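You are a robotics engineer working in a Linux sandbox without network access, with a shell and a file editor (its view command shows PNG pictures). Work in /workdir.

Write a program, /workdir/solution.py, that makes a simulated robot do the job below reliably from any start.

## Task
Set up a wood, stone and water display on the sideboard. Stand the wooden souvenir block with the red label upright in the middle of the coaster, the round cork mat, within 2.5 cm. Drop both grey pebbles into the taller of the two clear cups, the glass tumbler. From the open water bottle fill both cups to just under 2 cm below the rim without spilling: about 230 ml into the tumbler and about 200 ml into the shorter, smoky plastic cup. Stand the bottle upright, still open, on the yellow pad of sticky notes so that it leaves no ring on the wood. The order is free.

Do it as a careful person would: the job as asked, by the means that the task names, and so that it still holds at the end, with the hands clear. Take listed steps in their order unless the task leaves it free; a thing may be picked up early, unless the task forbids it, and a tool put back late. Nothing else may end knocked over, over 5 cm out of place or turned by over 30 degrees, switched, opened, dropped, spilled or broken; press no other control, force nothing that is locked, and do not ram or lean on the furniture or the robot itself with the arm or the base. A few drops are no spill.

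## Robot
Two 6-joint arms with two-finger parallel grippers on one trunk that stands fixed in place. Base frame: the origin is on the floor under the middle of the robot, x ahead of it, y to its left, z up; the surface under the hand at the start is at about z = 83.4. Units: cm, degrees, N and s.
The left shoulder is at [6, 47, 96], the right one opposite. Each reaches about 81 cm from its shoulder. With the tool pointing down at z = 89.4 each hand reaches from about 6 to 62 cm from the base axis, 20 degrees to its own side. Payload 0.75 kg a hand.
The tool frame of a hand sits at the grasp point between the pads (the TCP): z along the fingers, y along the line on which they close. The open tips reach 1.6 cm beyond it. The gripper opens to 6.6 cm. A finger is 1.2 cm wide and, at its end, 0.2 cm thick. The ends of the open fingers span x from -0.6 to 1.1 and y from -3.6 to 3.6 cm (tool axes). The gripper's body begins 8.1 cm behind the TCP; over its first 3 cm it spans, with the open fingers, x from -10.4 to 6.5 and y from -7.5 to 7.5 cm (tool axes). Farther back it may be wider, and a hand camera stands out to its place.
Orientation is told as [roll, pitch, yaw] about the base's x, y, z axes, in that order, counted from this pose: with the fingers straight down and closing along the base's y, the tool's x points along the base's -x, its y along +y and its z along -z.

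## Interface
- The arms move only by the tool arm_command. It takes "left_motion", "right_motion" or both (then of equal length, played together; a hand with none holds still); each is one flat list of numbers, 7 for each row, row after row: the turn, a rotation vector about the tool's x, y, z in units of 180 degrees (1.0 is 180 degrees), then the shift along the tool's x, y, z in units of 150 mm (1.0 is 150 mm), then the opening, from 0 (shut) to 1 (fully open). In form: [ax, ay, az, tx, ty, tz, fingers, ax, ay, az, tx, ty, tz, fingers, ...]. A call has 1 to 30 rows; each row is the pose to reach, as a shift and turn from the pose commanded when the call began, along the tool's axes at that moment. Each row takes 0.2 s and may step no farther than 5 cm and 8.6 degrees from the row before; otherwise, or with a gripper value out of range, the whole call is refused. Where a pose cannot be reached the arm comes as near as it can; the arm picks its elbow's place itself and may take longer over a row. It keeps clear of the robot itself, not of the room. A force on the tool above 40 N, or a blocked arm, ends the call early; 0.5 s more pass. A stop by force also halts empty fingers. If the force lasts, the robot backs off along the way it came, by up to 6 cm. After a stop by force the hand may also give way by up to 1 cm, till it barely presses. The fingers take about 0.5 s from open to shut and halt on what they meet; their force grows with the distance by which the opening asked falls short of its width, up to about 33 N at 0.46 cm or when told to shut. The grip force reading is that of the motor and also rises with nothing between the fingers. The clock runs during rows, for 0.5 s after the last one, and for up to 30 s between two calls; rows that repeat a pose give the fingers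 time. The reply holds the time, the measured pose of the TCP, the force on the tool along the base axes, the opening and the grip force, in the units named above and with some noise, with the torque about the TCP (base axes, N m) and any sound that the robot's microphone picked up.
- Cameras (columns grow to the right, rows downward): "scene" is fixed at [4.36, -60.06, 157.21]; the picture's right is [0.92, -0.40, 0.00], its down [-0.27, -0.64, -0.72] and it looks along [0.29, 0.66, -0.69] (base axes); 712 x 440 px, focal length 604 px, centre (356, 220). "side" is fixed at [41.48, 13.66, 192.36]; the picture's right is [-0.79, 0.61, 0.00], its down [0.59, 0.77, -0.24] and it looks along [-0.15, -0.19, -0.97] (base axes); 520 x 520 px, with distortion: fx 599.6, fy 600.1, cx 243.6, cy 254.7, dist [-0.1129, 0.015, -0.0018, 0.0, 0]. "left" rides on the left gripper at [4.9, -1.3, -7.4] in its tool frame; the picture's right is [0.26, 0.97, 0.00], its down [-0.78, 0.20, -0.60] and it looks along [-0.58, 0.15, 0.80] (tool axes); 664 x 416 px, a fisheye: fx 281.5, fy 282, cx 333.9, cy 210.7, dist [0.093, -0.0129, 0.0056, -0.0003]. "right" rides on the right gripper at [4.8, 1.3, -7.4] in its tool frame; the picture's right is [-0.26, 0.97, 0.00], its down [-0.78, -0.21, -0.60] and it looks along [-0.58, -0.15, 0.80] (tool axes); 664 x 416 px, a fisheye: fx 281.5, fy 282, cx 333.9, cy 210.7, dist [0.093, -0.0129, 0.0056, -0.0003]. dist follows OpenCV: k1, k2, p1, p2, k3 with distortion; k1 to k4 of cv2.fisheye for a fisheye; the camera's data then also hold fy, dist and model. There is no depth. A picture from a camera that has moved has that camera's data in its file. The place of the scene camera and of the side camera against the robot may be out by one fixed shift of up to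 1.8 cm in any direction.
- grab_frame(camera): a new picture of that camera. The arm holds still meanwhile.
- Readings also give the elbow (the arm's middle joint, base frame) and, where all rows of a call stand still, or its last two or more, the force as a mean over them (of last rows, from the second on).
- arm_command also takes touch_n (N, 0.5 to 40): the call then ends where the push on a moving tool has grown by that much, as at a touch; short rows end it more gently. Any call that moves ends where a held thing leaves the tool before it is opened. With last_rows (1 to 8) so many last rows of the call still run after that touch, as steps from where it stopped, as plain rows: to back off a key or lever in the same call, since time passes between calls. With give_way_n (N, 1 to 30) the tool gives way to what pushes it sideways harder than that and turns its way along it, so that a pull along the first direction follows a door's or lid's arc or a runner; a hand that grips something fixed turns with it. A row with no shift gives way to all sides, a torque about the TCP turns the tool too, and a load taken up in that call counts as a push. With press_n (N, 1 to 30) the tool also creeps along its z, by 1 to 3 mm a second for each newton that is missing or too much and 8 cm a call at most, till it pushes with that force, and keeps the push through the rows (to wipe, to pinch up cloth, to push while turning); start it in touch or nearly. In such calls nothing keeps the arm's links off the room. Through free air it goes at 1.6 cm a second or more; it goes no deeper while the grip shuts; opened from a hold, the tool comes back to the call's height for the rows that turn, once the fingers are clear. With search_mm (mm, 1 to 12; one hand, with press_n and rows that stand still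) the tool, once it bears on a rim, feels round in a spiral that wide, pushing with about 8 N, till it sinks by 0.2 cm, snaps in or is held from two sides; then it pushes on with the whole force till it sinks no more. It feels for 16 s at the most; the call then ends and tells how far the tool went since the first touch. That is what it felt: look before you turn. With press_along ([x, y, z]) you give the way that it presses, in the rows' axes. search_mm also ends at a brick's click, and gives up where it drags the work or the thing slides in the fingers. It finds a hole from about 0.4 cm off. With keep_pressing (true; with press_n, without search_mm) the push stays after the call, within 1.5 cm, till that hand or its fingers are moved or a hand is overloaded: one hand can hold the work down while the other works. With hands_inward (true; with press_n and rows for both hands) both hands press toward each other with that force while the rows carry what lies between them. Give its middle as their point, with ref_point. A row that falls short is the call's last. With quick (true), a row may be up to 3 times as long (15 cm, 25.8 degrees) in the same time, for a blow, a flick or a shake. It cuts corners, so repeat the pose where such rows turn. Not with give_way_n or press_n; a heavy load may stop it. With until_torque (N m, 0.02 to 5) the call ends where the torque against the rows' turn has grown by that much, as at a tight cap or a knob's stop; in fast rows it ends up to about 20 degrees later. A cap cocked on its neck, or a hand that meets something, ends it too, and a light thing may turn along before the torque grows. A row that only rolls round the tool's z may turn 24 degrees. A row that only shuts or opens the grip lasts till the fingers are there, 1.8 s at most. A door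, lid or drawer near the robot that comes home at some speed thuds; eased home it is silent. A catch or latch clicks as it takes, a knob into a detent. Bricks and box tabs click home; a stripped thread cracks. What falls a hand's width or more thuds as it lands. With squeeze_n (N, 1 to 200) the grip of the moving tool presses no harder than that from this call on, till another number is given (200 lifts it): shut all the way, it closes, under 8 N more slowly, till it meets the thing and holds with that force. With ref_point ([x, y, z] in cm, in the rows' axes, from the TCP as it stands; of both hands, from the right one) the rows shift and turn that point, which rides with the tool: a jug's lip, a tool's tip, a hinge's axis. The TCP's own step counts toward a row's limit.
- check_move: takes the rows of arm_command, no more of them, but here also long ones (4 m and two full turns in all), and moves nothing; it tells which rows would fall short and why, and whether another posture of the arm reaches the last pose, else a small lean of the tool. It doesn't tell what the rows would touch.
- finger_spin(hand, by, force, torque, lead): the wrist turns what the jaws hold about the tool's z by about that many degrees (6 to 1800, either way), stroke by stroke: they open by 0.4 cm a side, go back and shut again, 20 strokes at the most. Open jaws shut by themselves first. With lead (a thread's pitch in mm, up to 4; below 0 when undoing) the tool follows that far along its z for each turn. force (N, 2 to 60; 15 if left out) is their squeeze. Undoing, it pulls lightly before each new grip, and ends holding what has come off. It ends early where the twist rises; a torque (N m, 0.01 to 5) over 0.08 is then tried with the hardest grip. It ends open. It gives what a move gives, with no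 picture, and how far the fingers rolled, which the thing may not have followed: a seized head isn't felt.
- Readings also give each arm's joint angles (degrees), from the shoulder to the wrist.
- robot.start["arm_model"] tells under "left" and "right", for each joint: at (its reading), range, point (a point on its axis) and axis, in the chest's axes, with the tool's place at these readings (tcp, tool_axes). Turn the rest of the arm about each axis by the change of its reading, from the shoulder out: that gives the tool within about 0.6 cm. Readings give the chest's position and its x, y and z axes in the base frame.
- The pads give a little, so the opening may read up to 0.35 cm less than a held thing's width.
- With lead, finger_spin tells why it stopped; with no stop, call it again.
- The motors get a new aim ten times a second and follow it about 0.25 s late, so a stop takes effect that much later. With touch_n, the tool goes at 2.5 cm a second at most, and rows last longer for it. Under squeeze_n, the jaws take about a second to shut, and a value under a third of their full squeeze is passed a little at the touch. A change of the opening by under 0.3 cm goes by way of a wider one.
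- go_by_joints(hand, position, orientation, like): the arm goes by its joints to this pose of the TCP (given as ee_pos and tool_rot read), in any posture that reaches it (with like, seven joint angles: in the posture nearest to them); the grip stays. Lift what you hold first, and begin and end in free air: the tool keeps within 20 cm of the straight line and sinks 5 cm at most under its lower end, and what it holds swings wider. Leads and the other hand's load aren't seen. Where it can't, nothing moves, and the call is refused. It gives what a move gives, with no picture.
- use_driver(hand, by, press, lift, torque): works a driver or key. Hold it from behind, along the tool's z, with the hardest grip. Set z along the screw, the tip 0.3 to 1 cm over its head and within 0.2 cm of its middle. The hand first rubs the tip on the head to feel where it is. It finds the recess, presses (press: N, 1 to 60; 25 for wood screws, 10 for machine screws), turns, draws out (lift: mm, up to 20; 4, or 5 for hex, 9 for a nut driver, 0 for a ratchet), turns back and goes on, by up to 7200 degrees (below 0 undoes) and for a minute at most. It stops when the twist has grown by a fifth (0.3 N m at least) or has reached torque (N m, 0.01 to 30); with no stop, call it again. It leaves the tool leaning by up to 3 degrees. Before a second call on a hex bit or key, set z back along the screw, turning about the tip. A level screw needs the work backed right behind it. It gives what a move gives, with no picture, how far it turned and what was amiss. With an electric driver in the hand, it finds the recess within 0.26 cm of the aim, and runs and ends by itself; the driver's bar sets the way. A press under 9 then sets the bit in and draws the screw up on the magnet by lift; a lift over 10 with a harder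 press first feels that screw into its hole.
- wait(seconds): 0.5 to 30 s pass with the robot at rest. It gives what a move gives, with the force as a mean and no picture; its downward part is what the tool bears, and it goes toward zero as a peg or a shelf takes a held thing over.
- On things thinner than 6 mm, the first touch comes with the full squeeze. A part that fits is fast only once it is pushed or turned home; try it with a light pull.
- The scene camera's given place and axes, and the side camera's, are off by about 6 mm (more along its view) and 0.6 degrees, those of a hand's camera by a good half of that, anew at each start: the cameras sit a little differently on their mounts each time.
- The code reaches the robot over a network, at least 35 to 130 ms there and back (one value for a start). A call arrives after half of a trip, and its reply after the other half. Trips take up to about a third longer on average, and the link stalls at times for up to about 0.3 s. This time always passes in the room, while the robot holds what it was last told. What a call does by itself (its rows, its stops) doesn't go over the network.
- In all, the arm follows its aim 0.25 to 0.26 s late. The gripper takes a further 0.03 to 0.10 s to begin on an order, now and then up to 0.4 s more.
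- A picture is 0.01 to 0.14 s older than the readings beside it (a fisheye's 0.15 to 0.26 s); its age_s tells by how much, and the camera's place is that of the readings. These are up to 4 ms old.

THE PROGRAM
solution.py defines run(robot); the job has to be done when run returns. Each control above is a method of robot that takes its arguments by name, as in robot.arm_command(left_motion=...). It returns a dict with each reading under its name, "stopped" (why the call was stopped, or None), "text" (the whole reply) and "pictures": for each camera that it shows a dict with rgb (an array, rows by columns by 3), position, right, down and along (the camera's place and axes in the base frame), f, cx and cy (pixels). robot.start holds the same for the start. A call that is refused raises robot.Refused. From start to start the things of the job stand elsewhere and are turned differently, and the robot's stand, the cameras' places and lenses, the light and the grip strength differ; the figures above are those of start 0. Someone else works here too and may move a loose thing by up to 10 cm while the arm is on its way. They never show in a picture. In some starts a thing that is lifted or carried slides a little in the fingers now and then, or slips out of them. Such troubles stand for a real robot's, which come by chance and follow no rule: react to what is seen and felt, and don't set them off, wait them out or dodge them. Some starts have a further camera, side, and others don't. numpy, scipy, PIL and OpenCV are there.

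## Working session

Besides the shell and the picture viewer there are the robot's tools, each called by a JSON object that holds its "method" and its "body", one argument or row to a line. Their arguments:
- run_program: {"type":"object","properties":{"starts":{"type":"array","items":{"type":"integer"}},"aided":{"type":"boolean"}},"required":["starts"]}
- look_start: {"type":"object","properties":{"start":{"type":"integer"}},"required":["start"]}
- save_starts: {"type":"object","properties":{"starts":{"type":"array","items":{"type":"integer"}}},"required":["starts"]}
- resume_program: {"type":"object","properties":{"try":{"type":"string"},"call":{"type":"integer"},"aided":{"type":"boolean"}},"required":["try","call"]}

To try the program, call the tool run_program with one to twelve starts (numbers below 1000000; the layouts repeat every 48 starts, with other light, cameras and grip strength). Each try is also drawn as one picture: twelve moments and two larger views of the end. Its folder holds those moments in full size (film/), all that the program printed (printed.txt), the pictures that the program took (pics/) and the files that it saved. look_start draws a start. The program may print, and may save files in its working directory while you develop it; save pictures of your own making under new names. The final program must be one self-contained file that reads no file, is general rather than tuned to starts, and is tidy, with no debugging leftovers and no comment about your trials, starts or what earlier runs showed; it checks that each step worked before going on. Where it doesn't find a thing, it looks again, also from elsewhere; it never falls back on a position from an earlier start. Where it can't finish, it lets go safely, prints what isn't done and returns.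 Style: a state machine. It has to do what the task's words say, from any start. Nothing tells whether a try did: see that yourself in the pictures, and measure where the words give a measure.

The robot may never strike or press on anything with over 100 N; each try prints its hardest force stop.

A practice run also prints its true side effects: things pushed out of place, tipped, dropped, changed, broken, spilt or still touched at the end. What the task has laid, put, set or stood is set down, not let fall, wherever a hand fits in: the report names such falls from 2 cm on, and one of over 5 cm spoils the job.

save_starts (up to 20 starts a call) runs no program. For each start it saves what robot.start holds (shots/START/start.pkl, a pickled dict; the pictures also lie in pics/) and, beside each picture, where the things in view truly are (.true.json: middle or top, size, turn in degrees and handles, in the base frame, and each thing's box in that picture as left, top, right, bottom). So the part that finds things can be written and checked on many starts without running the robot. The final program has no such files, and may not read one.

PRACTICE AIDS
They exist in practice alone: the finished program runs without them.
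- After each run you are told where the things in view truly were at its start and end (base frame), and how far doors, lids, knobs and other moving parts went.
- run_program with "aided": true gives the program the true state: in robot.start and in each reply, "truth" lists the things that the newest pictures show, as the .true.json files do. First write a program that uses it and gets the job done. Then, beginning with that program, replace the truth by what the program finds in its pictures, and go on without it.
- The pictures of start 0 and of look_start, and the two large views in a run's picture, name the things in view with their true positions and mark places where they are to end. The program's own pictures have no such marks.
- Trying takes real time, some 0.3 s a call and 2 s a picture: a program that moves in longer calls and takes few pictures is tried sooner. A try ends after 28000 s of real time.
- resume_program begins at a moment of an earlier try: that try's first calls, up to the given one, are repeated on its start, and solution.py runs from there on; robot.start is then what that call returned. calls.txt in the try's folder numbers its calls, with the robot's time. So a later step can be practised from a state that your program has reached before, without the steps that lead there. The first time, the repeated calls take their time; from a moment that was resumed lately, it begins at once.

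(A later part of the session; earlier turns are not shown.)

```bash
cd /workdir && cat src/60_hand.py
```

```text
# ---------------------------------------------------------------- a hand

HELD_DOUBT = (0.03, 0.4, 0.1, 0.02)


def reading_axes(angles):
    return Rotation.from_euler("xyz", angles, degrees=True).as_matrix() @ TOOL_DOWN


def lengths_along(places, axes, step, swing):
    """The running length of a row of poses, in steps of so many cm or degrees."""
    turns = np.degrees(np.linalg.norm(turn_of(axes[1:] @ np.swapaxes(axes[:-1], 1, 2)), axis=1))
    return np.r_[0, np.cumsum(np.maximum(np.linalg.norm(np.diff(places, axis=0), axis=1) / step, turns / swing) + 1e-6)]


class Hand:
    """One arm, moved by its true joint angles: the readings plus the offsets that the survey finds."""

    def __init__(self, robot, side):
        self.robot, self.side = robot, side
        self.offsets = np.zeros(6)
        self.note(robot.start)
        self.aim = self.readings.copy()
        self.target = self.readings.copy()
        self.opening = FULL_OPENING
        self.load, self.grip, self.held_width = None, None, 0.0
        self.way_out, self.way_in, self.halted = [], [], False
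        camera, axes = Camera(robot.start["pictures"][side]), reading_axes(robot.start[side + "_tool_rot"])
        self.told_mount = camera.posed(axes.T @ (camera.place - robot.start[side + "_ee_pos"]), axes.T @ camera.axes)
        self.mount = calibrate_mount(self.told_mount, robot.start["pictures"][side]["rgb"])

    def note(self, reply):
        self.time = float(reply["t"])
        self.readings = np.radians(np.delete(reply[self.side + "_joint angles"], 2))
        self.width = float(reply[self.side + "_grip_width"])
        self.force = np.array(reply[self.side + "_wrist_force"], float)

    @property
    def joints(self):
        return self.readings + self.offsets

    @property
    def bend(self):
        return 1 if self.joints[4] > 0 else -1

    @property
    def pose(self):
        return forward(self.side, self.joints)[:2]

    @property
    def goal(self):
        return forward(self.side, self.target)[:2]

    @property
    def heading(self):
        return heading_of(self.goal[1][:, 2])

    @property
    def body(self):
        return Body(self.side, self.width, placed_balls(self.load, *self.grip) if self.load else NO_BALLS)

    @property
    def room(self):
        return self.body.room(self.joints)

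    def grasp(self, name, origin, axes, width, force):
        """Shut the fingers on a thing at a pose, which should leave them within a range of widths."""
        self.set_fingers(0.0, squeeze_n=force)
        if not width[0] < self.width < width[1]:
            raise Trouble(f"the fingers found no hold on the {name}")
        tcp, tool = self.pose
        self.load, self.grip, self.held_width = name, (tool.T @ (origin - tcp), tool.T @ axes), self.width
        self.way_in, self.way_out = self.way_out, []

    def release(self):
        """Open the fingers, from a pebble only a little, as they may be inside the tumbler."""
        opening = FULL_OPENING if self.load in LOAD_BALLS else self.held_width + 1.0
        self.load = None
        self.set_fingers(opening)

    @property
    def holds(self):
        return self.load is not None and self.width > 0.6 * self.held_width

    def tool_for(self, origin, axes):
        """The tool poses that bring the held thing to these poses."""
        tool = axes @ self.grip[1].T
        return origin - tool @ self.grip[0], tool

    def held_pose(self):
        tcp, tool = self.pose
        return tcp + tool @ self.grip[0], tool @ self.grip[1]

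    @property
    def tilt(self):
        return tilt_of(self.held_pose()[1])

    def check_grip(self, view):
        """Learn from a view how the held thing has slid in the fingers. The other hand's tells only a large swing."""
        own = view.side == self.side
        tcp, tool = (view.tcp, view.tool) if own else self.pose
        origin, axes = tcp + tool @ self.grip[0], tool @ self.grip[1]
        frames = [(tcp + swing @ (origin - tcp - slide * axes[:, 2]), swing @ axes)
                  for swing in turn(span(0.28, 0.07)[:, None] * tool[:, 1]) for slide in np.arange(-0.8, 2.5, 0.4)]
        poses = grid(span(1.2, 0.3), span(1.2, 0.3), [0.0])
        score, origin, axes = best_fit(SHAPES[self.load], view, frames, poses, tcp, HELD_DOUBT)
        swing = turn_of(tool.T @ axes @ self.grip[1].T)[1]
        if score > LEAST_CLOSE_LIKENESS[self.load] and own:
            self.grip = tool.T @ (origin - tcp), tool.T @ axes
        elif score > LEAST_CLOSE_LIKENESS[self.load] and abs(swing) > 0.15:
            self.grip = about(1, swing) @ self.grip[0], about(1, swing) @ self.grip[1]

    def command(self, aims, **options):
        """One call through these joint aims."""
        place, axes, _ = forward(self.side, self.aim)
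        places, turns, _ = forward(self.side, aims)
        rows = np.c_[turn_of(axes.T @ turns) / np.pi, (places - place) @ axes / 15,
                     np.full(len(aims), self.opening / FULL_OPENING)]
        reply = self.robot.arm_command(**{self.side + "_motion": rows.ravel().tolist()}, **options)
        self.note(reply)
        self.aim = aims[-1]
        stop = reply["stopped"] or ("a pose was out of reach" if "out of reach" in reply["text"] else None)
        if stop:
            self.aim, self.target, self.halted = self.readings.copy(), self.joints, True
            raise Trouble(f"the {self.side} arm stopped: {stop}")
        if self.load and not self.holds:
            raise Trouble(f"the {self.load} slipped out of the fingers")

    def follow(self, path, step=4.5, swing=8.0, keep_trim=True):
        """Move smoothly along true joint angles by at most so many cm and degrees a row."""
        trim = self.aim - self.target + self.offsets
        path = np.vstack([self.target, path])
        fading = np.ones(len(path)) if keep_trim else np.linspace(1, 0, len(path))
        aims = path - self.offsets + trim * fading[:, None]
        length = lengths_along(*forward(self.side, aims)[:2], step, swing)
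        calls = int(np.ceil(1.4 * length[-1] / 28))
        rows = int(np.ceil(1.4 * length[-1] / calls))
        time = np.arange(1, rows + 1) / rows
        eased = time - 0.35 * np.sin(2 * np.pi * time) / (2 * np.pi)
        for call in range(calls):
            marks = (call + eased) / calls * length[-1]
            self.target = np.array([np.interp(marks[-1], length, joint) for joint in path.T])
            self.command(np.array([np.interp(marks, length, joint) for joint in aims.T]).T)

    def solve(self, place, axes):
        joints, spare = inverse(self.side, place, axes, self.bend)
        if spare.min() < -3:
            raise Trouble(f"the {self.side} arm cannot reach there")
        return joints

    def line(self, place, axes=None, **pace):
        """Move the tool straight to a pose."""
        start, start_axes = self.goal
        share = np.linspace(0, 1, 21)[1:, None]
        turns = turn(share * turn_of((start_axes if axes is None else axes) @ start_axes.T))
        self.follow(self.solve(start + share * (place - start), turns @ start_axes), **pace)

    def shift(self, by, **pace):
        self.line(self.goal[0] + by, **pace)

    def catch_up(self, share):
        """Let the next move make up for a share of what the soft joints trail behind their target."""
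        self.target = self.target + share * np.clip(self.joints - self.target, -0.04, 0.04)

    def settle(self, within=0.2, tries=4):
        target, (goal, goal_axes) = self.target, self.goal
        for _ in range(tries):
            place, axes = self.pose
            if np.linalg.norm(place - goal) < within and np.linalg.norm(turn_of(axes @ goal_axes.T)) < within / 14:
                break
            self.catch_up(0.8)
            self.follow(target[None], step=0.8)

    def touch_down(self, place, axes, early):
        """Lower the tool until its fingertips or its load bear lightly, at a place or up to so much above it.

        The joints' friction also holds the tool for a while, so a halt well above the place has to last longer.
        """
        self.line(place + (early + 0.4) * UP, axes, step=1.0)
        friction, height, stuck = max(self.force[2], 7.0), early, 0.0
        self.settle(0.3, 2)
        while height > -4.0:
            before = np.array([self.pose[0][2], forward(self.side, self.aim)[0][2]])
            self.catch_up(0.3)
            self.line(place + height * UP, axes)
            sunk, pushed = before - [self.pose[0][2], forward(self.side, self.aim)[0][2]]
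            stuck = 0.0 if sunk > 0.6 * pushed else stuck + pushed - sunk
            enough = np.interp(self.pose[0][2] - place[2], [0.6, 1.6], [0.7, 2.8])
            if (stuck > enough and self.force[2] > 7.5) or (stuck > 0.2 and self.force[2] > friction + 9):
                self.shift(min(stuck, 1.6) * UP)
                return
            height -= 0.25 if stuck else 0.4
        raise Trouble(f"the {self.side} hand found nothing to bear on")

    def ease(self):
        """Take the push off the fingertips, which the joints' friction keeps up, so that they can slide."""
        for _ in range(3):
            if self.force[2] > 1.0:
                self.shift(0.3 * UP)

    def rise(self, height, obstacles):
        """Go straight up to a height over the sideboard, or as far as the arm and the room allow."""
        place, axes = self.goal
        places = place + np.arange(1.0, TABLE + height - place[2])[:, None] * UP
        if len(places):
            joints, spare = inverse(self.side, places, np.broadcast_to(axes, places.shape + (3,)), self.bend)
            floor = min(obstacles.gap(self.body, self.target), 2.0) - 0.3
            fine = np.cumprod((spare > 3) & (obstacles.gap(self.body, joints) > floor)).astype(bool)
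            if fine.any():
                self.follow(joints[fine], step=2.0)

    def back_out(self):
        """Leave by the steps that were laid down, and get round each corner before going on."""
        while self.way_out:
            self.line(*self.way_out.pop(0), step=1.5)
            if self.way_out:
                self.settle(0.5)

    def travel(self, joints, obstacles):
        """Take the empty hand to a posture by a clear way."""
        same_bend = joints[4] * self.bend > 0

        def solve(q):
            return q, np.minimum(spare_of(q), np.degrees(q[..., 4] * self.bend - 0.15) if same_bend else 90.0)

        path = Route(self.body, obstacles, (self.target, joints), solve, np.radians([14, 14, 14, 16, 20, 20]),
                     laden=False).path()
        straight = np.flatnonzero(np.abs(path[:, 4]) < 0.2)
        if not same_bend:
            first, last = max(straight[0] - 1, 0), min(straight[-1] + 1, len(path) - 1)
            self.follow(path[:first + 1], keep_trim=False)
            self.take_posture(path[last])
            path = path[last:]
        self.follow(path, keep_trim=False)

    def take_posture(self, joints):
        """Go by the joints: this passes the straight wrist, which rows cannot, and makes the commanded pose known."""
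        aim = joints - self.offsets
        place, axes, _ = forward(self.side, aim)
        reply = self.robot.go_by_joints(
            hand=self.side, position=place.tolist(), like=np.insert(np.degrees(aim), 2, 0.0).tolist(),
            orientation=Rotation.from_matrix(axes @ TOOL_DOWN).as_euler("xyz", degrees=True).tolist())
        self.note(reply)
        if reply["stopped"] or np.abs(self.readings - aim).max() > 0.15:
            self.aim, self.target, self.halted = self.readings.copy(), self.joints, True
            raise Trouble(f"the {self.side} arm did not take its posture")
        self.aim, self.target, self.halted = aim, joints, False

    def route_to(self, joints, obstacles):
        """A clear and low way for the held thing to a posture, which tilts it no further than it is at either end."""
        def state_of(q):
            tcp, tool, _ = forward(self.side, q)
            thing = tool @ self.grip[1]
            lean = np.cross(UP, thing[:, 2])
            tilt = unit(lean) * np.arctan2(np.linalg.norm(lean), thing[2, 2])
            yaw = np.radians(heading_of((turn(-tilt) @ thing)[:, 0]))
            return np.r_[tcp, (tilt @ about(2, yaw))[:2], yaw]

        def solve(states):
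            tilts = turn((states[..., 3:] * [1, 1, 0]).reshape(-1, 3)).reshape(states.shape[:-1] + (3, 3))
            return inverse(self.side, states[..., :3], about(2, states[..., 5]) @ tilts @ self.grip[1].T, self.bend)

        start = end = state_of(self.target)
        for between in np.linspace(self.target, joints, 12):
            last, end = end, state_of(between)
            end[5] = last[5] + (end[5] - last[5] + np.pi) % (2 * np.pi) - np.pi
        return Route(self.body, obstacles, (start, end), solve, np.array([5, 5, 5, 0, 0, 0.25]), laden=True).path()

    def set_fingers(self, opening, **options):
        """Open or shut the fingers and wait until they are at rest."""
        if opening != self.opening:
            self.opening, before = opening, -1.0
            while abs(self.width - before) > 0.06 and abs(self.width - opening) > 0.1:
                before = self.width
                self.command(np.array([self.aim] * 2), **options)

    def rest(self, seconds):
        self.command(np.array([self.aim] * max(round((seconds - 0.5) / 0.2), 1)))

    def look(self, still=True):
        """A picture, by default after the arm has come to rest."""
        if still:
            self.rest(0.7)
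        return self.view_of(self.robot.grab_frame(camera=self.side)["pictures"][self.side])

    def view_of(self, picture):
        camera = Camera(picture)
        tool = camera.axes @ self.told_mount.axes.T
        readings = inverse(self.side, camera.place - tool @ self.told_mount.place, tool, self.bend)[0]
        mask = finger_mask(self.mount, self.width, 4)
        view = View(self.side, readings, self.mount, np.ascontiguousarray(picture["rgb"]), mask)
        view.locate(self.offsets)
        return view
```

```bash
cd /workdir && cat src/70_choose.py src/80_water.py
```

```text
# ---------------------------------------------------------------- choosing poses

GRASP_HEIGHT, CONE_HEIGHT = 10.0, 16.8
STAND_OFF, HOVER, PEBBLE_OPENING = 8.0, 3.5, 4.6
POUR_TILTS = np.array([45.0, 60.0, 70.0, 80.0, 90.0, 102.0])
BLOCK_ANCHOR = np.array([0.0, -0.7, 0.0])
RIMS = {"tumbler": TUMBLER_RIM, "cup": CUP_RIM}
STAND_YAWS = np.arange(-60, 121, 5.0)


def turning(heading, other):
    """What it costs to swing the hand round the bottle from one heading to another."""
    return (((heading - other + 180) % 360 - 180) / 50) ** 2


class Choice:
    """The cheapest of some candidates, each a row of tool poses, with the values that describe it."""

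    def __init__(self, body, obstacles, places, axes, liking, values, bends=(1, -1), near=None):
        rated = [rate(body, obstacles, places, axes, bend) for bend in bends]
        self.costs = np.array([costs for _, costs in rated]) + liking
        if near is not None:
            self.costs += np.array([0.25 * np.linalg.norm(joints[:, 0] - near, axis=1) for joints, _ in rated])
        which, index = np.unravel_index(np.argmin(self.costs), self.costs.shape)
        self.cost, self.values = float(self.costs[which, index]), values[index]
        self.joints, self.places = rated[which][0][index], places[index]
        self.axes = np.broadcast_to(axes, places.shape + (3,))[index]
        self.headings = np.degrees(np.arctan2(axes[:, 0, 1, 2], axes[:, 0, 0, 2]))

    def costs_from(self, headings):
        """What the choice would cost a hand that comes from each of these headings."""
        return (self.costs.min(0) + turning(self.headings, headings[:, None])).min(1)

    @property
    def has_room(self):
        return self.cost < 100

    def or_trouble(self, what):
        if not self.has_room:
            raise Trouble(f"no room to {what}")
        return self


def backed_off(places, axes, *backs):
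    """Rows of places that lie so far back along the tool."""
    return places[..., None, :] - np.array(backs)[:, None] * axes[..., None, :, 2]


def viewpoint(hand, name, places, balls, dips, ranges, avoid=(), vague=None):
    """A pose from which a hand's camera has a free sight of a thing, far from the places to avoid."""
    centre = on_table(places[name]) + SHAPES[kind_of(name)].middle
    values = grid(np.arange(-150, 151, 7.5), dips, ranges)
    axes = tool_axes(values[:, 0], values[:, 1])
    tcp = centre - axes @ hand.mount.place - values[:, 2:] * (axes @ hand.mount.rays(hand.mount.centre - [0, 95]))
    eyes = tcp + axes @ hand.mount.place
    heights = np.maximum((centre[2] - TABLE) * np.array([0.35, 1.0, 1.5]), 1.0)
    marks = on_table(places[name]) + np.vstack([dots(FOOTPRINTS[kind_of(name)], height, 6) for height in heights])
    share = np.linspace(0.12, 0.95, 16)[:, None, None, None]
    others = Obstacles({other: pose for other, pose in places.items() if other != name}, balls)
    hidden = np.clip(0.5 - others.distance(marks + (eyes[:, None] - marks) * share).min(0), 0, 1).mean(1)
    liking = 22 * hidden + 0.12 * (values[:, 2] - ranges[0]) + 0.06 * np.abs(values[:, 1] - dips[0])
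    for eye in avoid:
        liking += 6 * np.exp(-(np.linalg.norm(eyes - eye, axis=1) / 12) ** 2)
    return Choice(Body(hand.side, FULL_OPENING), Obstacles(places, balls + [0, 0, 0, 3.0], vague), tcp[:, None],
                  axes[:, None], liking, values, near=hand.joints)


def block_grasps(pose):
    """Tool poses across the block's base or its headstock, with the width that the fingers meet and a cost."""
    grasps = [((0, y, 2.5), dip, 0, 5.0, 0.3 * y + 0.02 * abs(dip - 55)) for y in (1.0, 2.5) for dip in (35, 45, 55, 65)]
    grasps += [((0, HEADSTOCK_Y, 11.0), dip, roll, 1.0, 3.0) for dip in range(30, 151, 15) for roll in (0, 180)]
    spots, dips, rolls, widths, liking = (np.array(column, float) for column in zip(*grasps))
    spin = about(2, pose[2])
    return on_table(pose) + spots @ spin.T, spin @ tool_axes(-90.0, dips, rolls), widths, liking


def block_set_down(hand, grip, spot, yaw, obstacles, bends):
    """How to turn the block so that the hand can stand it on a spot and leave."""
    yaws = yaw + np.radians(np.arange(-90, 91, 15.0))
    spins = about(2, yaws)
    axes = spins @ grip[1].T
    tcp = spot - spins @ BLOCK_ANCHOR - axes @ grip[0]
    body = Body(hand.side, FULL_OPENING, placed_balls("block", *grip))
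    places = np.concatenate([tcp[:, None], backed_off(tcp + UP, axes, STAND_OFF)], 1)
    return Choice(body, obstacles, places, axes[:, None], 1.2 * np.abs(yaws - yaw), yaws, bends)


def block_pick(hand, pose, spot, obstacles):
    """The grasp that suits both the block's place and the spot where it is to stand."""
    places, axes, _, liking = block_grasps(pose)
    corners = on_table(pose) + border(level_corners(2.5, 5, 4)) @ about(2, pose[2]).T
    past_fingers = finger_mask(hand.mount, FULL_OPENING, 4)
    liking += [10 * (1 - sample(past_fingers, hand.mount.carried(tcp - STAND_OFF * tool[:, 2], tool).pixels(corners)).mean())
               for tcp, tool in zip(places, axes)]
    choices = []
    for bend in (1, -1):
        later = [block_set_down(hand, (tool.T @ (on_table(pose) - tcp), tool.T @ about(2, pose[2])), spot, pose[2],
                                obstacles, (bend,)).cost for tcp, tool in zip(places, axes)]
        rows = np.concatenate([backed_off(places, axes, STAND_OFF, STAND_OFF / 2, 0), places[:, None] + HOVER * UP], 1)
        choices.append(Choice(Body(hand.side, FULL_OPENING), obstacles, rows, axes[:, None], liking + later,
                              np.arange(len(places)), (bend,), hand.joints))
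    return min(choices, key=lambda choice: choice.cost)


def pebble_way(origin, axes):
    """Tool places from standing off, down to where the fingertips flank a pebble, and up again with it."""
    tcp = origin - axes @ [0.45, 0, 1.6] + 0.3 * np.linalg.norm(axes[..., :2, 2], axis=-1, keepdims=True) * UP
    return backed_off(tcp, axes, STAND_OFF, 2.5, 0, 0, 0) + np.array([0, 1.0, 1.2, 0, HOVER])[:, None] * UP


def pebble_pick(hand, pose, obstacles):
    """How to grasp a pebble, best across its narrow way."""
    values = grid(np.arange(-180, 180, 7.5), [90.0, 80.0, 70.0, 60.0, 50.0, 42.0], [0.0, 180.0])
    axes = tool_axes(*values.T)
    liking = 0.05 * (90 - values[:, 1]) + (values[:, 2] > 0) + 2.5 * np.sin(np.radians(values[:, 0]) - pose[2]) ** 2
    return Choice(Body(hand.side, PEBBLE_OPENING), obstacles, pebble_way(on_table(pose), axes), axes[:, None], liking,
                  values, near=hand.joints)


def pebble_drop(hand, pose, obstacles):
    values = grid(np.arange(-180, 180, 15.0), [90.0, 80.0, 70.0], [0.0, 180.0])
    axes = tool_axes(*values.T)
    tcp = on_table(pose, TUMBLER_RIM[0] - 0.8) - axes @ [0.45, 0, 0]
    return Choice(Body(hand.side, 3.0), obstacles, backed_off(tcp, axes, STAND_OFF, STAND_OFF / 2, 0), axes[:, None],
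                  0.05 * (90 - values[:, 1]), values, (hand.bend,), hand.joints)


def bottle_grip(dip):
    """How the bottle is meant to sit in the fingers."""
    axes = tool_axes(0.0, dip).T
    return axes @ (-GRASP_HEIGHT * UP), axes


def bottle_stand(grip, spot, obstacles, bend, liking=0.0):
    """Tool poses at a bottle that stands on a spot: round its body, round its cone, and standing off."""
    yaws = np.radians(STAND_YAWS)
    axes = about(2, yaws) @ grip[1].T
    tcp = spot - axes @ grip[0]
    cone = tcp + (CONE_HEIGHT - GRASP_HEIGHT) * UP
    back = cone - STAND_OFF * unit(axes[:, :, 2] * [1, 1, 0])
    return Choice(Body("right", FULL_OPENING), obstacles, np.stack([tcp, cone, back], 1), axes[:, None], liking, yaws, (bend,))


def pouring_poses(grip, name, pose, values, tilts):
    """Tool poses that hold the bottle's lip over a cup. Values: the way of the pour, the hand's turn, extra height."""
    way, swivel, extra = (values[..., k, None] for k in range(3))
    tilt, way = np.radians(tilts), np.radians(way)
    toward = np.stack([np.cos(way), np.sin(way), 0 * way], -1)
    tipping = np.cross(UP, toward) * tilt[:, None]
    bottle = turn(tipping.reshape(-1, 3)).reshape(tipping.shape + (3,)) @ about(2, way + np.radians(swivel))
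    height = extra + np.maximum(RIMS[name][0] + 3.2 + 3.8 * np.maximum(np.cos(tilt), 0),
                                BOTTLE_HEIGHT * np.cos(tilt) + 3.2 * np.sin(tilt) + 2.2)
    throw = 1.55 + 0.15 * extra + MOUTH_RADIUS * np.cos(tilt)
    mouth = on_table(pose) + height[..., None] * UP - toward * throw[..., None]
    axes = bottle @ grip[1].T
    return mouth - BOTTLE_HEIGHT * bottle[..., 2] - axes @ grip[0], axes


def pour_choice(grip, name, pose, obstacles, bend, avoid=(), heading=None):
    """From where to pour into a cup. The bottle is tipped mostly by rolling the hand, which the pads hold best."""
    values = grid(np.arange(-180, 180, 7.5), [-115, -102, -90, -78, -65, -52, 52, 65, 78, 90, 102], [0.0, 1.2, 2.5, 4.0])
    places, axes = pouring_poses(grip, name, pose, values, POUR_TILTS)
    body = Body("right", 6.0, placed_balls("bottle", *grip))
    liking = 0.25 * values[:, 2] ** 2 + ((np.abs(values[:, 1]) - 90) / 22) ** 2
    if heading is not None:
        liking += turning(values[:, 0] + values[:, 1], heading)
    for way in avoid:
        liking += 200 * (np.abs((values[:, 0] - way + 180) % 360 - 180) < 20)
    return Choice(body, obstacles, places, axes, liking, values, (bend,))
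# ---------------------------------------------------------------- water

# Each cup's inside: the height and radius of its bottom and of its rim.
INSIDES = {"tumbler": ((1.35, 3.38), (TUMBLER_RIM[0], 3.72)), "cup": ((0.4, 3.35), (CUP_RIM[0], 3.65))}
FREEBOARD, MENISCUS, PAUSE_SHORT = 1.85, 0.25, 42.0
TILT_RANGE = (40, 121)
# Shallow water cannot be told from a cup's bottom, so it scores between a clear ring and none.
SHALLOW_SCORE, NOISE_SCORE = 0.27, 0.16


def inner_radius(name, heights):
    return np.interp(heights, *zip(*INSIDES[name]))


def volume_at(name, level):
    (bottom, low), high = INSIDES[name][0], inner_radius(name, level)
    return np.pi * (level - bottom) * (low * low + low * high + high * high) / 3


def level_of(name, volume):
    heights = np.linspace(INSIDES[name][0][0], INSIDES[name][1][0], 50)
    return np.interp(volume, volume_at(name, heights), heights)


def head_table():
    """How high the water stands over the bottle's lip, by degrees of tilt (rows) and ml of content (columns)."""
    cells = grid(span(3.0, 0.2), span(3.0, 0.2), np.arange(0.3, BOTTLE_HEIGHT, 0.2))
    cells = cells[np.hypot(cells[:, 0], cells[:, 1]) < np.interp(cells[:, 2], [13.3, 19.3], [3.08, 1.1])]
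    along, across = cells[:, 2] - BOTTLE_HEIGHT, cells[:, 0] - 1.1
    return np.array([np.sort(along * np.cos(tilt) - across * np.sin(tilt))[::125]
                     for tilt in np.radians(np.arange(*TILT_RANGE))], np.float32)


class Water:
    """Many guesses at how the bottle empties into the cups, weighed by the levels that the pictures show.

    A guess has the bottle's content, the error of its tilt, the ease of its outflow and what each cup has got.
    """

    def __init__(self, count=4000):
        self.heads, self.chance, self.count = head_table(), np.random.default_rng(0), count
        self.content = self.chance.uniform(470, self.heads.shape[1] - 1, count)
        self.bias = self.scatter(1.0)
        self.ease = 25 * np.exp(self.chance.normal(0, 0.25, count))
        self.poured = {name: np.zeros(count) for name in INSIDES}

    def scatter(self, size):
        """Mostly small changes, and a few large ones."""
        return size * self.chance.standard_t(3, self.count).clip(-8, 8)

    def doubt_tilt(self):
        self.bias = 0.5 * self.bias + self.scatter(1.2)

    def flows(self, tilt):
        rows = np.clip(tilt + self.bias, TILT_RANGE[0], TILT_RANGE[1] - 1) - TILT_RANGE[0]
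        columns = np.clip(self.content, 0, self.heads.shape[1] - 1)
        return self.ease * np.maximum(sample(self.heads, np.c_[columns, rows]), 0) ** 1.5

    def run(self, name, tilts, seconds):
        """Let time pass, toward the end of which the tilt goes from one value to another."""
        ramp = seconds - 0.25 - np.array([0.25 + abs(tilts[1] - tilts[0]) / 35, 0])
        for moment in np.arange(0.05, seconds, 0.1):
            out = np.minimum(0.1 * self.flows(np.interp(moment, ramp, tilts)), self.content)
            self.content -= out
            self.poured[name] += out

    def weigh(self, name, levels, scores, calm):
        """Keep the guesses whose level a picture bears out. A calm surface tells more than a ruffled one."""
        more = np.maximum(self.scatter(6.0 if calm else 2.5), -self.poured[name])
        borne_out = np.interp(level_of(name, self.poured[name] + more), levels, np.maximum(scores, NOISE_SCORE))
        weights = np.exp((24 if calm else 14) * borne_out)
        kept = self.chance.choice(self.count, self.count, p=weights / weights.sum())
        self.poured = {cup: (poured + more * (cup == name))[kept] for cup, poured in self.poured.items()}
        self.content = np.maximum(self.content - more, 0)[kept]
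        self.bias = self.bias[kept] + self.scatter(0.25)
        self.ease = self.ease[kept] * np.exp(self.scatter(0.04))

    def running(self, name):
        """Whether enough may have run into a cup to be seen."""
        return np.quantile(self.poured[name], 0.85) > 20

    def missing(self, name):
        return volume_at(name, RIMS[name][0] - FREEBOARD) - float(np.median(self.poured[name]))

    def tilt_for(self, flow):
        """The least tilt at which about so many ml a second would run."""
        tilts = np.arange(POUR_TILTS[0], POUR_TILTS[-1], 0.25)
        flows = np.array([self.flows(tilt)[:400].mean() for tilt in tilts])
        return float(tilts[np.argmax(flows >= flow)] if flows.max() >= flow else tilts[-1])


class Gauge:
    """Reads a cup's level in the pictures of a camera that stands still: a ring that is there, is new and has moved."""

    def __init__(self, name, view, origin, axes):
        camera = view.within(origin, axes).camera
        self.levels = np.arange(INSIDES[name][0][0] - 0.3, RIMS[name][0] - 0.6, 0.05)
        points, tangents = circle(1.0, 0.0, 90)
        radii, heights = inner_radius(name, self.levels)[:, None, None] - MENISCUS, self.levels[:, None, None]
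        rings, self.normals = camera.outline(points * radii + (TABLE + heights) * UP, tangents)
        rim, across = camera.outline(points * (RIMS[name][1] - 0.08) + (TABLE + RIMS[name][0]) * UP, tangents)
        shifts = grid(span(3, 0.25), span(3, 0.25))
        at_rim = edge_agreement(view.field(1.0), rim + shifts[:, None], across).mean(1)
        self.rings = rings + shifts[np.argmax(at_rim - 0.005 * (shifts ** 2).sum(1))]
        self.view, self.middle = view, origin + RIMS[name][0] / 2 * UP
        around = self.rings.mean((0, 1)) + grid(span(70, 0.93), span(70, 0.93))
        self.marks = around[np.argsort(-np.linalg.norm(sample(view.field(1.0), around), axis=1))[:3000]]
        self.first = self.last = log_colours(view.rgb)

    def past(self, room):
        """Where the camera sees past an arm's balls."""
        camera, mask = self.view.camera, self.view.mask.copy()
        for ball, distance in zip(room, np.linalg.norm(room[:, :3] - camera.place, axis=1)):
            if distance < np.linalg.norm(self.middle - camera.place):
                radius = camera.focal[0] * (ball[3] + 0.3) / distance
                cv2.circle(mask, camera.pixels(ball[:3]).astype(int).tolist(), int(radius), 0, -1)
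        return mask

    def steadied(self, view, mask):
        """A picture, laid on the first one: the watching arm creeps, by about what its readings tell."""
        told = view.camera.pixels(self.middle) - self.view.camera.pixels(self.middle)
        shifts, marks = grid(span(2.5, 0.25), span(2.5, 0.25)), self.marks[sample(mask, self.marks) > 0]
        alike = sample(view.field(1.0), marks + told + shifts[:, None]) * sample(self.view.field(1.0), marks)
        x, y = told + shifts[np.argmax(alike.sum((1, 2)) / (len(marks) + 1) - 0.002 * (shifts ** 2).sum(1))]
        return cv2.warpAffine(view.rgb, np.array([[1, 0, -x], [0, 1, -y]]), mask.shape[::-1], flags=cv2.INTER_CUBIC)

    def scores(self, view, room):
        """How well a picture bears out each level. What the pouring arm hides counts neither way."""
        mask = self.past(room)
        now = log_colours(self.steadied(view, mask))
        fields = [edge_field(edge_tensor(now - earlier), 1.0, 0.008) for earlier in (0.0, self.first, self.last)]
        self.last = now
        agreement = edge_agreement(np.average(fields, 0, (2, 1, 1)).astype(np.float32), self.rings, self.normals)
        scores = np.where(sample(mask, self.rings) > 0, agreement, SHALLOW_SCORE).mean(1)
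        return np.where(self.levels > self.levels[0] + 1.0, scores, SHALLOW_SCORE)
```

```bash
cd /workdir && cat src/90_job.py
```

```text
# ---------------------------------------------------------------- the job

# Poses high over the sideboard: x, y and z of the TCP, and the tool's heading and dip.
HOMES = {"left": (24, 44, 117, 0, 85), "right": (26, -46, 117, 0, 85)}
SURVEYS = (
    {"right": [(28, -46, 116, 0, 85), (28, -30, 116, 0, 85), (28, -14, 116, 0, 85), (26, -3, 113, 10, 78),
               (36, -13, 114, 0, 85), (37, -26, 115, 0, 88), (36, -41, 115, 0, 88)],
     "left": [(26, 30, 116, 0, 85), (26, 14, 116, 0, 85), (26, 3, 113, -10, 78)]},
    {"right": [(20, -38, 113, 15, 80), (20, -20, 113, 0, 80), (31, -9, 113, -30, 85), (35, -34, 113, 30, 85)],
     "left": [(20, 22, 113, 0, 80), (20, 5, 113, -20, 80), (31, 9, 113, -30, 85)]},
)
PATIENCE, WATCHER_SLACK = 5, 0.045
# Each task's wording, the thing that it moves and the thing that it needs for that.
TASKS = {"block": ("stand the block on the coaster", "block", "coaster"),
         "pebble 1": ("drop one pebble into the tumbler", "pebble 1", "tumbler"),
         "pebble 2": ("drop the other pebble into the tumbler", "pebble 2", "tumbler"),
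         "tumbler": ("fill the tumbler", "bottle", "tumbler"),
         "cup": ("fill the plastic cup", "bottle", "cup"),
         "bottle": ("stand the bottle on the pad", "bottle", "pad")}
# The point of a thing that is to stand on the middle of its support, and how far off it may be.
ANCHORS = {"block": (BLOCK_ANCHOR, 1.5), "bottle": (np.zeros(3), 1.2)}


def pose_of(values):
    return np.array(values[:3], float), tool_axes(*values[3:])


class Job:
    """A state machine: each state is a method that returns the next one."""

    def __init__(self, robot):
        self.robot = robot
        self.left, self.right = self.hands = Hand(robot, "left"), Hand(robot, "right")
        self.scene, self.water = Scene(), Water()
        self.views, self.surveys = [], list(SURVEYS)
        self.tasks, self.task, self.doubted, self.misses = list(TASKS), None, None, []
        self.failures = dict.fromkeys([None, *TASKS], 0)
        self.pours = dict.fromkeys(RIMS, 0)
        self.pour_way = self.gauge = self.side_error = None

    def run(self):
        state = self.survey
        while state:
            try:
                state = state()
            except (Trouble, ValueError, self.robot.Refused) as trouble:
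                print(f"Trouble: {trouble}.")
                self.failures[self.task] += 1
                state = self.recover if self.failures[self.task] < 2 * PATIENCE else None
        for task in self.tasks:
            print(f"Not done: {TASKS[task][0]}.")

    # -------------------------------------------------------- means that the states share

    def other(self, hand):
        return self.left if hand is self.right else self.right

    def holder_of(self, name):
        return next((hand for hand in self.hands if hand.load == name), None)

    def standing(self, *without):
        """The places of the things that no hand holds."""
        return self.scene.without(self.left.load, self.right.load, *without)

    def obstacles(self, hand, *without):
        return Obstacles(self.standing(*without), self.other(hand).room, self.doubted)

    def go_home(self, hand):
        home = inverse(hand.side, *pose_of(HOMES[hand.side]), 1)[0]
        if not hand.load and np.abs(hand.target - home).max() > 0.15:
            hand.travel(home, self.obstacles(hand))

    def uncovered(self, view, name):
        """A view for finding a thing, without what is being carried and, for a flat thing, what may stand over it."""
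        flat = SHAPES[kind_of(name)].middle[2] < 1
        for cover in ("block", "bottle", "tumbler"):
            holder = self.holder_of(cover)
            if cover != name and (holder or (flat and cover in self.scene.places)):
                view = view.hiding(cover, *(holder.held_pose() if holder else self.scene.frame(cover)))
        return view

    def find(self, name, reaches=(0, 13, 13, 20, 30, 30)):
        """Look for a thing from one place after another, each time within a reach. Gives the views, if it is found."""
        views, guess = [], self.scene.places[name]
        for reach in reaches:
            eyes, places = [view.camera.place for view in views], self.standing() | {name: guess}
            options = [(viewpoint(hand, name, places, self.other(hand).room, [70, 60, 80, 50, 40], [30, 36, 42, 49, 55],
                                  eyes, self.doubted), hand) for hand in self.hands if not hand.load]
            choice, hand = min(options, key=lambda option: option[0].cost)
            self.post(hand, choice, name)
            views.append(self.uncovered(hand.look(), name))
            guess, sure = self.scene.refind(name, views, reach, len(views) < 4) if reach else (guess, False)
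            if sure:
                self.scene.places[name] = guess
                return views
        return None

    def confirm(self, name, view, slack=0.0):
        """A thing's origin and axes in a view. It is trouble if it is not where the move was planned for.

        slack: so much difference for each cm of range is put down to the seeing hand, if the other one is to act.
        """
        seen, known = self.scene.spot(name, self.uncovered(view, name)), self.scene.frame(name)[0]
        slack *= np.linalg.norm(view.camera.place - known)
        if seen is None or flat_distance(seen[0], known) > 2.2 + slack / 2:
            self.doubted = name
            self.misses.append((known, view.camera.place))
            raise Trouble(f"the {name} is not where it was")
        share = 1 - slack / max(flat_distance(seen[0], known), slack, 0.01)
        self.scene.put(name, known + share * (seen[0] - known), seen[1])
        return seen

    def watch_pose(self, hand, name, room):
        """A pose from which a hand sees a thing while the other arm fills a room, and has not missed it before."""
        poor = [eye for place, eye in self.misses if flat_distance(place, self.scene.places[name]) < 2.2]
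        return viewpoint(hand, name, self.standing(), np.vstack([room, self.other(hand).room]),
                         [52, 45, 60, 36], [22, 26, 30, 35, 40, 46, 52], poor)

    def post(self, hand, choice, name):
        hand.set_fingers(FULL_OPENING)
        if np.abs(choice.or_trouble(f"look at the {name}").joints[0] - hand.target).max() > 0.01:
            hand.travel(choice.joints[0], self.obstacles(hand))

    def carry(self, hand, place, axes, step=2.0, swing=5.0):
        """Take the held thing to a tool pose. The other arm goes home if it is in the way."""
        path = hand.route_to(hand.solve(place, axes), Obstacles(self.standing(), vague=self.doubted))
        if (Obstacles({}, self.other(hand).room).distance(hand.body.centres(path)) - hand.body.radii).min() < 3.0:
            self.go_home(self.other(hand))
        hand.follow(path, step, swing)

    def hover(self, hand, choice):
        """Bring the held thing over its support, and look at both. Gives the middle of the support's top."""
        watcher, (support, height) = self.other(hand), SUPPORTS[hand.load]
        self.carry(hand, choice.places[0] + HOVER * UP, choice.axes[0])
        hand.settle(0.4)
        room = Body(hand.side, FULL_OPENING).room(choice.joints)
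        self.post(watcher, self.watch_pose(watcher, support, room), support)
        view = watcher.look()
        self.confirm(support, view, WATCHER_SLACK)
        hand.check_grip(view if hand.load == "block" else hand.look())
        return on_table(self.scene.places[support], height)

    def set_down(self, hand, origin, axes, way_out):
        """Stand the held thing at a pose, let go and leave by steps from there."""
        name, (place, tool) = hand.load, hand.tool_for(origin, axes)
        hand.touch_down(place, tool, 2.4)
        self.scene.put(name, *hand.held_pose())
        hand.way_out = [(hand.pose[0] + step, tool) for step in way_out]
        hand.release()
        hand.back_out()

    def tip(self, tilt, swing):
        """Tilt the bottle over the cup, and reckon what runs out meanwhile."""
        hand, name = self.right, self.task
        tilts = np.linspace(tilt_of(hand.goal[1] @ hand.grip[1]), tilt, 8)[1:]
        before, then = hand.tilt, hand.time
        hand.catch_up(0.5)
        hand.follow(hand.solve(*pouring_poses(hand.grip, name, self.scene.places[name], self.pour_way, tilts)), swing=swing)
        self.water.run(name, (before, hand.tilt), hand.time - then)

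    def pebble_is_in(self, view=None):
        """Whether a view from above shows one more pebble in the tumbler than have been dropped before."""
        if not view:
            eye = viewpoint(self.right, "tumbler", self.standing(), self.left.room, [85, 75], [20, 24, 28])
            self.post(self.right, eye, "tumbler")
        still_out = sum(kind_of(task) == "pebble" for task in self.tasks)
        return self.scene.pebbles_inside(view or self.right.look()) > 2 - still_out

    def read_level(self, calm):
        scores = self.gauge.scores(self.left.look(still=False), Body("right", self.right.width).room(self.right.joints))
        self.water.weigh(self.task, self.gauge.levels, scores, calm)

    # -------------------------------------------------------- states that look and decide

    def survey(self):
        """Photograph the sideboard from above with both hands, calibrate the arms and find the things."""
        self.views = self.views or [hand.view_of(self.robot.start["pictures"][hand.side]) for hand in self.hands]
        poses = self.surveys.pop(0)
        self.left.line(*pose_of(HOMES["left"]))
        for hand in (self.right, self.left):
            for values in poses[hand.side]:
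                hand.line(*pose_of(values))
                self.views.append(hand.look())
            hand.line(*pose_of(HOMES[hand.side]))
        for hand, offsets in zip(self.hands, calibrate_arms(self.views).values()):
            hand.target, hand.offsets = hand.target + offsets - hand.offsets, offsets
        self.scene.survey(self.views)
        missing = [name for name in (*NEEDED, "chest", "wall") if name not in self.scene.places]
        if missing:
            print(f"Not seen: {', '.join(missing)}.")
        return self.survey if missing and self.surveys else self.choose

    def choose(self):
        """Take up the next task that is open and has not failed too often."""
        self.task = next((task for task in self.tasks if self.failures[task] < PATIENCE
                          and all(name in self.scene.places for name in TASKS[task][1:])), None)
        thing = self.task and TASKS[self.task][1]
        if any(hand.load not in (None, thing) for hand in self.hands):
            self.task = None
            return self.put_back
        if not self.task:
            return self.finish
        if not self.holder_of(thing):
            return {"block": self.pick_block, "pebble": self.pick_pebble, "bottle": self.pick_bottle}[kind_of(thing)]
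        return {"block": self.place_block, "pebble": self.drop_pebble, "tumbler": self.aim_bottle,
                "cup": self.aim_bottle, "bottle": self.place_bottle}[kind_of(self.task)]

    def recover(self):
        """Come to a safe pose after trouble, and look for what is not where it was thought to be."""
        for hand in self.hands:
            if hand.load and not hand.holds:
                self.doubted, hand.way_out = hand.load, []
                self.scene.put(hand.load, *hand.held_pose())
                hand.release()
            if hand.load == "bottle" and hand.tilt > POUR_TILTS[0] + 5 and self.task in RIMS:
                self.tip(POUR_TILTS[0], 6.0)
            if not hand.load and hand.opening == 0:
                hand.set_fingers(PEBBLE_OPENING if kind_of(self.task or "block") == "pebble" else FULL_OPENING)
            hand.back_out()
            if (self.doubted and hand.load in (None, *LOAD_BALLS)) or hand.halted:
                hand.rise(29.0 if self.doubted == "bottle" else 22.0, Obstacles(self.standing(self.doubted),
                                                                               self.other(hand).room))
            if hand.halted and hand.load not in LOAD_BALLS:
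                hand.take_posture(hand.target)
        if self.doubted and self.failures[self.task] < PATIENCE and not self.find(self.doubted):
            if kind_of(self.doubted) != "pebble" or not self.pebble_is_in():
                raise Trouble(f"the {self.doubted} is not to be seen")
            self.tasks.remove(self.doubted)
            del self.scene.places[self.doubted]
        self.doubted = None
        return self.survey if self.surveys and not self.scene.places else self.choose

    def check_stand(self):
        """See that the thing that was set down stands on the middle of its support."""
        name = self.task
        support, (anchor, tolerance) = SUPPORTS[name][0], ANCHORS[name]
        views = self.find(name)
        if not views:
            raise Trouble(f"the {name} is not to be seen")
        if not any(self.scene.spot(support, self.uncovered(view, support)) for view in views):
            self.find(support, (0, 13))
        origin, axes = self.scene.frame(name)
        if flat_distance(origin + axes @ anchor, self.scene.places[support]) > tolerance:
            raise Trouble(f"the {name} is not in the middle of the {support}")
        self.tasks.remove(name)
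        return self.choose

    def put_back(self):
        """Return a held thing to where it was taken from, to give it up or to take it anew."""
        hand = self.left if self.left.load else self.right
        frame = self.scene.frame(hand.load)
        place, tool = hand.tool_for(*frame)
        self.carry(hand, place + HOVER * UP, tool)
        self.set_down(hand, *frame, [back - place for back, _ in hand.way_in])
        return self.choose

    def finish(self):
        for hand in self.hands:
            self.go_home(hand)

    # -------------------------------------------------------- the block

    def pick_block(self):
        pose, spot = self.scene.places["block"], on_table(self.scene.places["coaster"], COASTER_HEIGHT)
        obstacles = Obstacles(self.scene.without("block", "coaster"))
        choice, hand = min(((block_pick(hand, pose, spot, obstacles), hand) for hand in self.hands),
                           key=lambda option: option[0].cost)
        choice.or_trouble("grasp the block")
        self.go_home(self.other(hand))
        hand.set_fingers(FULL_OPENING)
        hand.travel(choice.joints[0], self.obstacles(hand))
        for back in (4.5, 0.0):
            origin, axes = self.confirm("block", hand.look())
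            place, tool, width, _ = (column[choice.values] for column in block_grasps(self.scene.places["block"]))
            place = place + (origin[2] - TABLE) * UP
            hand.way_out = [(place - STAND_OFF * tool[:, 2], tool)]
            hand.line(place - back * tool[:, 2], tool, step=1.5)
            hand.settle()
        hand.grasp("block", origin, axes, (width - 0.7, width + 0.7), 200)
        hand.shift(HOVER * UP, step=1.0)
        hand.settle(0.5)
        return self.place_block

    def place_block(self):
        hand = self.holder_of("block")
        yaw = np.radians(heading_of(hand.held_pose()[1][:, 0]))
        choice = block_set_down(hand, hand.grip, on_table(self.scene.places["coaster"], COASTER_HEIGHT), yaw,
                                Obstacles(self.standing("coaster")), (hand.bend,))
        if not choice.has_room:
            self.failures["block"] += 1
            return self.put_back
        middle, axes = self.hover(hand, choice), about(2, choice.values)
        self.set_down(hand, middle - axes @ BLOCK_ANCHOR, axes, choice.places[1:] - choice.places[0])
        return self.check_stand

    # -------------------------------------------------------- the pebbles

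    def pick_pebble(self):
        hand, name = self.right, self.task
        choice = pebble_pick(hand, self.scene.places[name], Obstacles(self.scene.without(name)))
        if choice.cost > 30 and "bottle" in self.tasks and self.failures["bottle"] < PATIENCE and "pad" in self.scene.places:
            if pebble_pick(hand, self.scene.places[name], Obstacles(self.scene.without(name, "bottle"))).cost < 30:
                self.tasks.sort(key=lambda task: task != "bottle")
                return self.choose
        choice.or_trouble("grasp the pebble")
        self.go_home(self.left)
        hand.set_fingers(PEBBLE_OPENING)
        hand.travel(choice.joints[0], self.obstacles(hand))
        tool = choice.axes[0]
        for _ in range(2):
            origin, axes = self.confirm(name, hand.look())
            off, near, _, place, _ = pebble_way(origin, tool)
            hand.way_out = [(near, tool), (off, tool)]
            hand.line(near, tool, step=1.5)
            hand.settle(0.3, 2)
        hand.touch_down(place, tool, 0.8)
        hand.ease()
        hand.grasp(name, origin, axes, (1.0, 3.2), 30)
        hand.shift(HOVER * UP, step=1.0)
        return self.drop_pebble

    def drop_pebble(self):
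        hand, name = self.right, self.task
        choice = pebble_drop(hand, self.scene.places["tumbler"], Obstacles(self.standing("tumbler")))
        self.carry(hand, choice.or_trouble("reach into the tumbler").places[0], choice.axes[0], swing=7.0)
        tool = choice.axes[0]
        for back in (3.5, 0.0):
            origin = self.confirm("tumbler", hand.look())[0]
            place = origin + (TUMBLER_RIM[0] - 0.8) * UP - tool @ [0.45, 0, 0]
            hand.way_out = [(place - STAND_OFF * tool[:, 2], tool)]
            hand.line(place - back * tool[:, 2], tool, step=1.2)
            hand.settle(0.3)
        hand.release()
        self.scene.put(name, origin, np.eye(3))
        hand.back_out()
        return self.check_pebble

    def check_pebble(self):
        """See the pebble in the tumbler, or else make sure that it does not lie beside it."""
        name = self.task
        if not self.pebble_is_in(self.right.look()) and self.find(name, (0, 0, 13)):
            raise Trouble("the pebble fell beside the tumbler")
        del self.scene.places[name]
        self.tasks.remove(name)
        return self.choose

    # -------------------------------------------------------- the bottle

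    def bottle_pick(self):
        """The grasp that suits the bottle's place and all that is still to be done with it."""
        places, obstacles, options = self.scene.places, Obstacles(self.scene.without("bottle")), []
        for dip, bend in itertools.product((10, 20), (1, -1)):
            grip = bottle_grip(dip)
            later = [pour_choice(grip, name, places[name], obstacles, bend)
                     for name in RIMS if name in self.tasks and name in places]
            if "pad" in places:
                later.append(bottle_stand(grip, on_table(places["pad"], PAD_HEIGHT), obstacles, bend))
            ahead = sum(choice.costs_from(STAND_YAWS) for choice in later)
            options.append(bottle_stand(grip, self.scene.frame("bottle")[0], obstacles, bend, np.minimum(ahead / 2, 60)))
        return min(options, key=lambda choice: choice.cost).or_trouble("grasp the bottle")

    def pick_bottle(self):
        """The fingers hardly span the bottle, so they come in at its cone and slide down.

        Where the hand meets the bottle tells how far the arm errs when it comes from the side.
        """
        hand, choice, known = self.right, self.bottle_pick(), self.scene.frame("bottle")[0]
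        self.go_home(self.left)
        hand.set_fingers(FULL_OPENING)
        hand.travel(choice.joints[-1], self.obstacles(hand))
        tool, outward = choice.axes[0], unit(choice.places[2] - choice.places[1])
        for back, height in ((4.5, CONE_HEIGHT), (0.0, CONE_HEIGHT), (0.0, 14.5)):
            origin, axes = self.confirm("bottle", hand.look())
            cone = origin + CONE_HEIGHT * axes[:, 2]
            hand.way_out = [(cone + back * outward, tool), (cone + STAND_OFF * outward, tool)]
            hand.line(origin + height * axes[:, 2] + back * outward, tool, step=1.2)
            hand.settle(0.4 if back else 0.12)
        hand.line(origin + GRASP_HEIGHT * axes[:, 2], step=0.5)
        hand.settle(0.2, 2)
        self.side_error = 0.8 * np.clip(origin - known, -1.3, 1.3) * [1, 1, 0]
        if "bottle" not in self.tasks:
            self.tasks.append("bottle")
        axes = axes @ about(2, choice.values - self.scene.places["bottle"][2])
        self.scene.put("bottle", origin, axes)
        hand.grasp("bottle", origin, axes, (5.4, 6.4), 200)
        hand.shift(HOVER * UP, step=0.8)
        hand.settle(0.5)
        return self.choose

    def aim_bottle(self):
        """Bring the bottle's lip over a cup, from a side that leaves the other hand a good view of the level."""
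        hand, name, others = self.right, self.task, self.standing()
        hand.check_grip(hand.look())
        options = []
        for _ in range(4):
            ways = [choice.values[0] for choice, _ in options]
            choice = pour_choice(hand.grip, name, others[name], Obstacles(others), hand.bend, ways, hand.heading)
            options.append((choice, self.watch_pose(self.left, name, hand.body.room(choice.joints[[0, 2, 4, 5]]))))
        choice, eye = min(options, key=lambda option: option[0].cost + option[1].cost)
        self.pour_way = choice.or_trouble(f"pour into the {name}").values
        self.post(self.left, eye, name)
        self.confirm(name, self.left.look(), WATCHER_SLACK)
        self.carry(hand, choice.places[0], choice.axes[0], step=1.5, swing=3.5)
        hand.settle(0.4)
        hand.check_grip(hand.look())
        self.post(self.left, eye, name)
        view = self.left.look()
        self.gauge = Gauge(name, view, *self.confirm(name, view, WATCHER_SLACK))
        self.water.doubt_tilt()
        return self.pour

    def pour(self):
        """Keep a thin stream running, which dwindles as the level nears its mark.

        A ruffled surface may deceive, so a long pour ends short of the mark, for a look at the calm water.
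        """
        hand, name, water = self.right, self.task, self.water
        short = PAUSE_SHORT if water.missing(name) > 2 * PAUSE_SHORT else 0.0
        self.pours[name] += 1
        self.tip(max(water.tilt_for(1.5) - 2, POUR_TILTS[0]), 3.0)
        for count in range(1, 61):
            missing = water.missing(name) - short
            if missing < 3:
                break
            self.tip(min(water.tilt_for(np.clip(missing / 3, 5.5, 15)), hand.tilt + 2.5), 8.0)
            if count % (3 if missing > 70 else 2) == 0 and water.running(name) and water.missing(name) > short + 8:
                self.read_level(calm=False)
        self.tip(hand.tilt - 14, 8.0)
        self.tip(POUR_TILTS[0], 4.0)
        return self.check_level

    def check_level(self):
        """Read the level once the water is calm, and top the cup up if it is short and the bottle is not empty."""
        name, water = self.task, self.water
        self.right.rest(0.9)
        self.read_level(calm=True)
        if water.missing(name) > 7 and self.pours[name] < PATIENCE and np.median(water.content) > 5:
            return self.pour
        if abs(water.missing(name)) < 20:
            self.tasks.remove(name)
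        else:
            print(f"The {name} has {-water.missing(name):+.0f} ml against its mark.")
            self.failures[name] = PATIENCE
        return self.choose

    def place_bottle(self):
        hand = self.right
        choice = bottle_stand(hand.grip, on_table(self.scene.places["pad"], PAD_HEIGHT), Obstacles(self.standing()),
                              hand.bend, turning(STAND_YAWS, hand.heading)).or_trouble("stand the bottle on the pad")
        middle = self.hover(hand, choice) + self.side_error
        self.set_down(hand, middle, about(2, choice.values), choice.places[1:] - choice.places[0])
        return self.check_stand


def run(robot):
    Job(robot).run()
```

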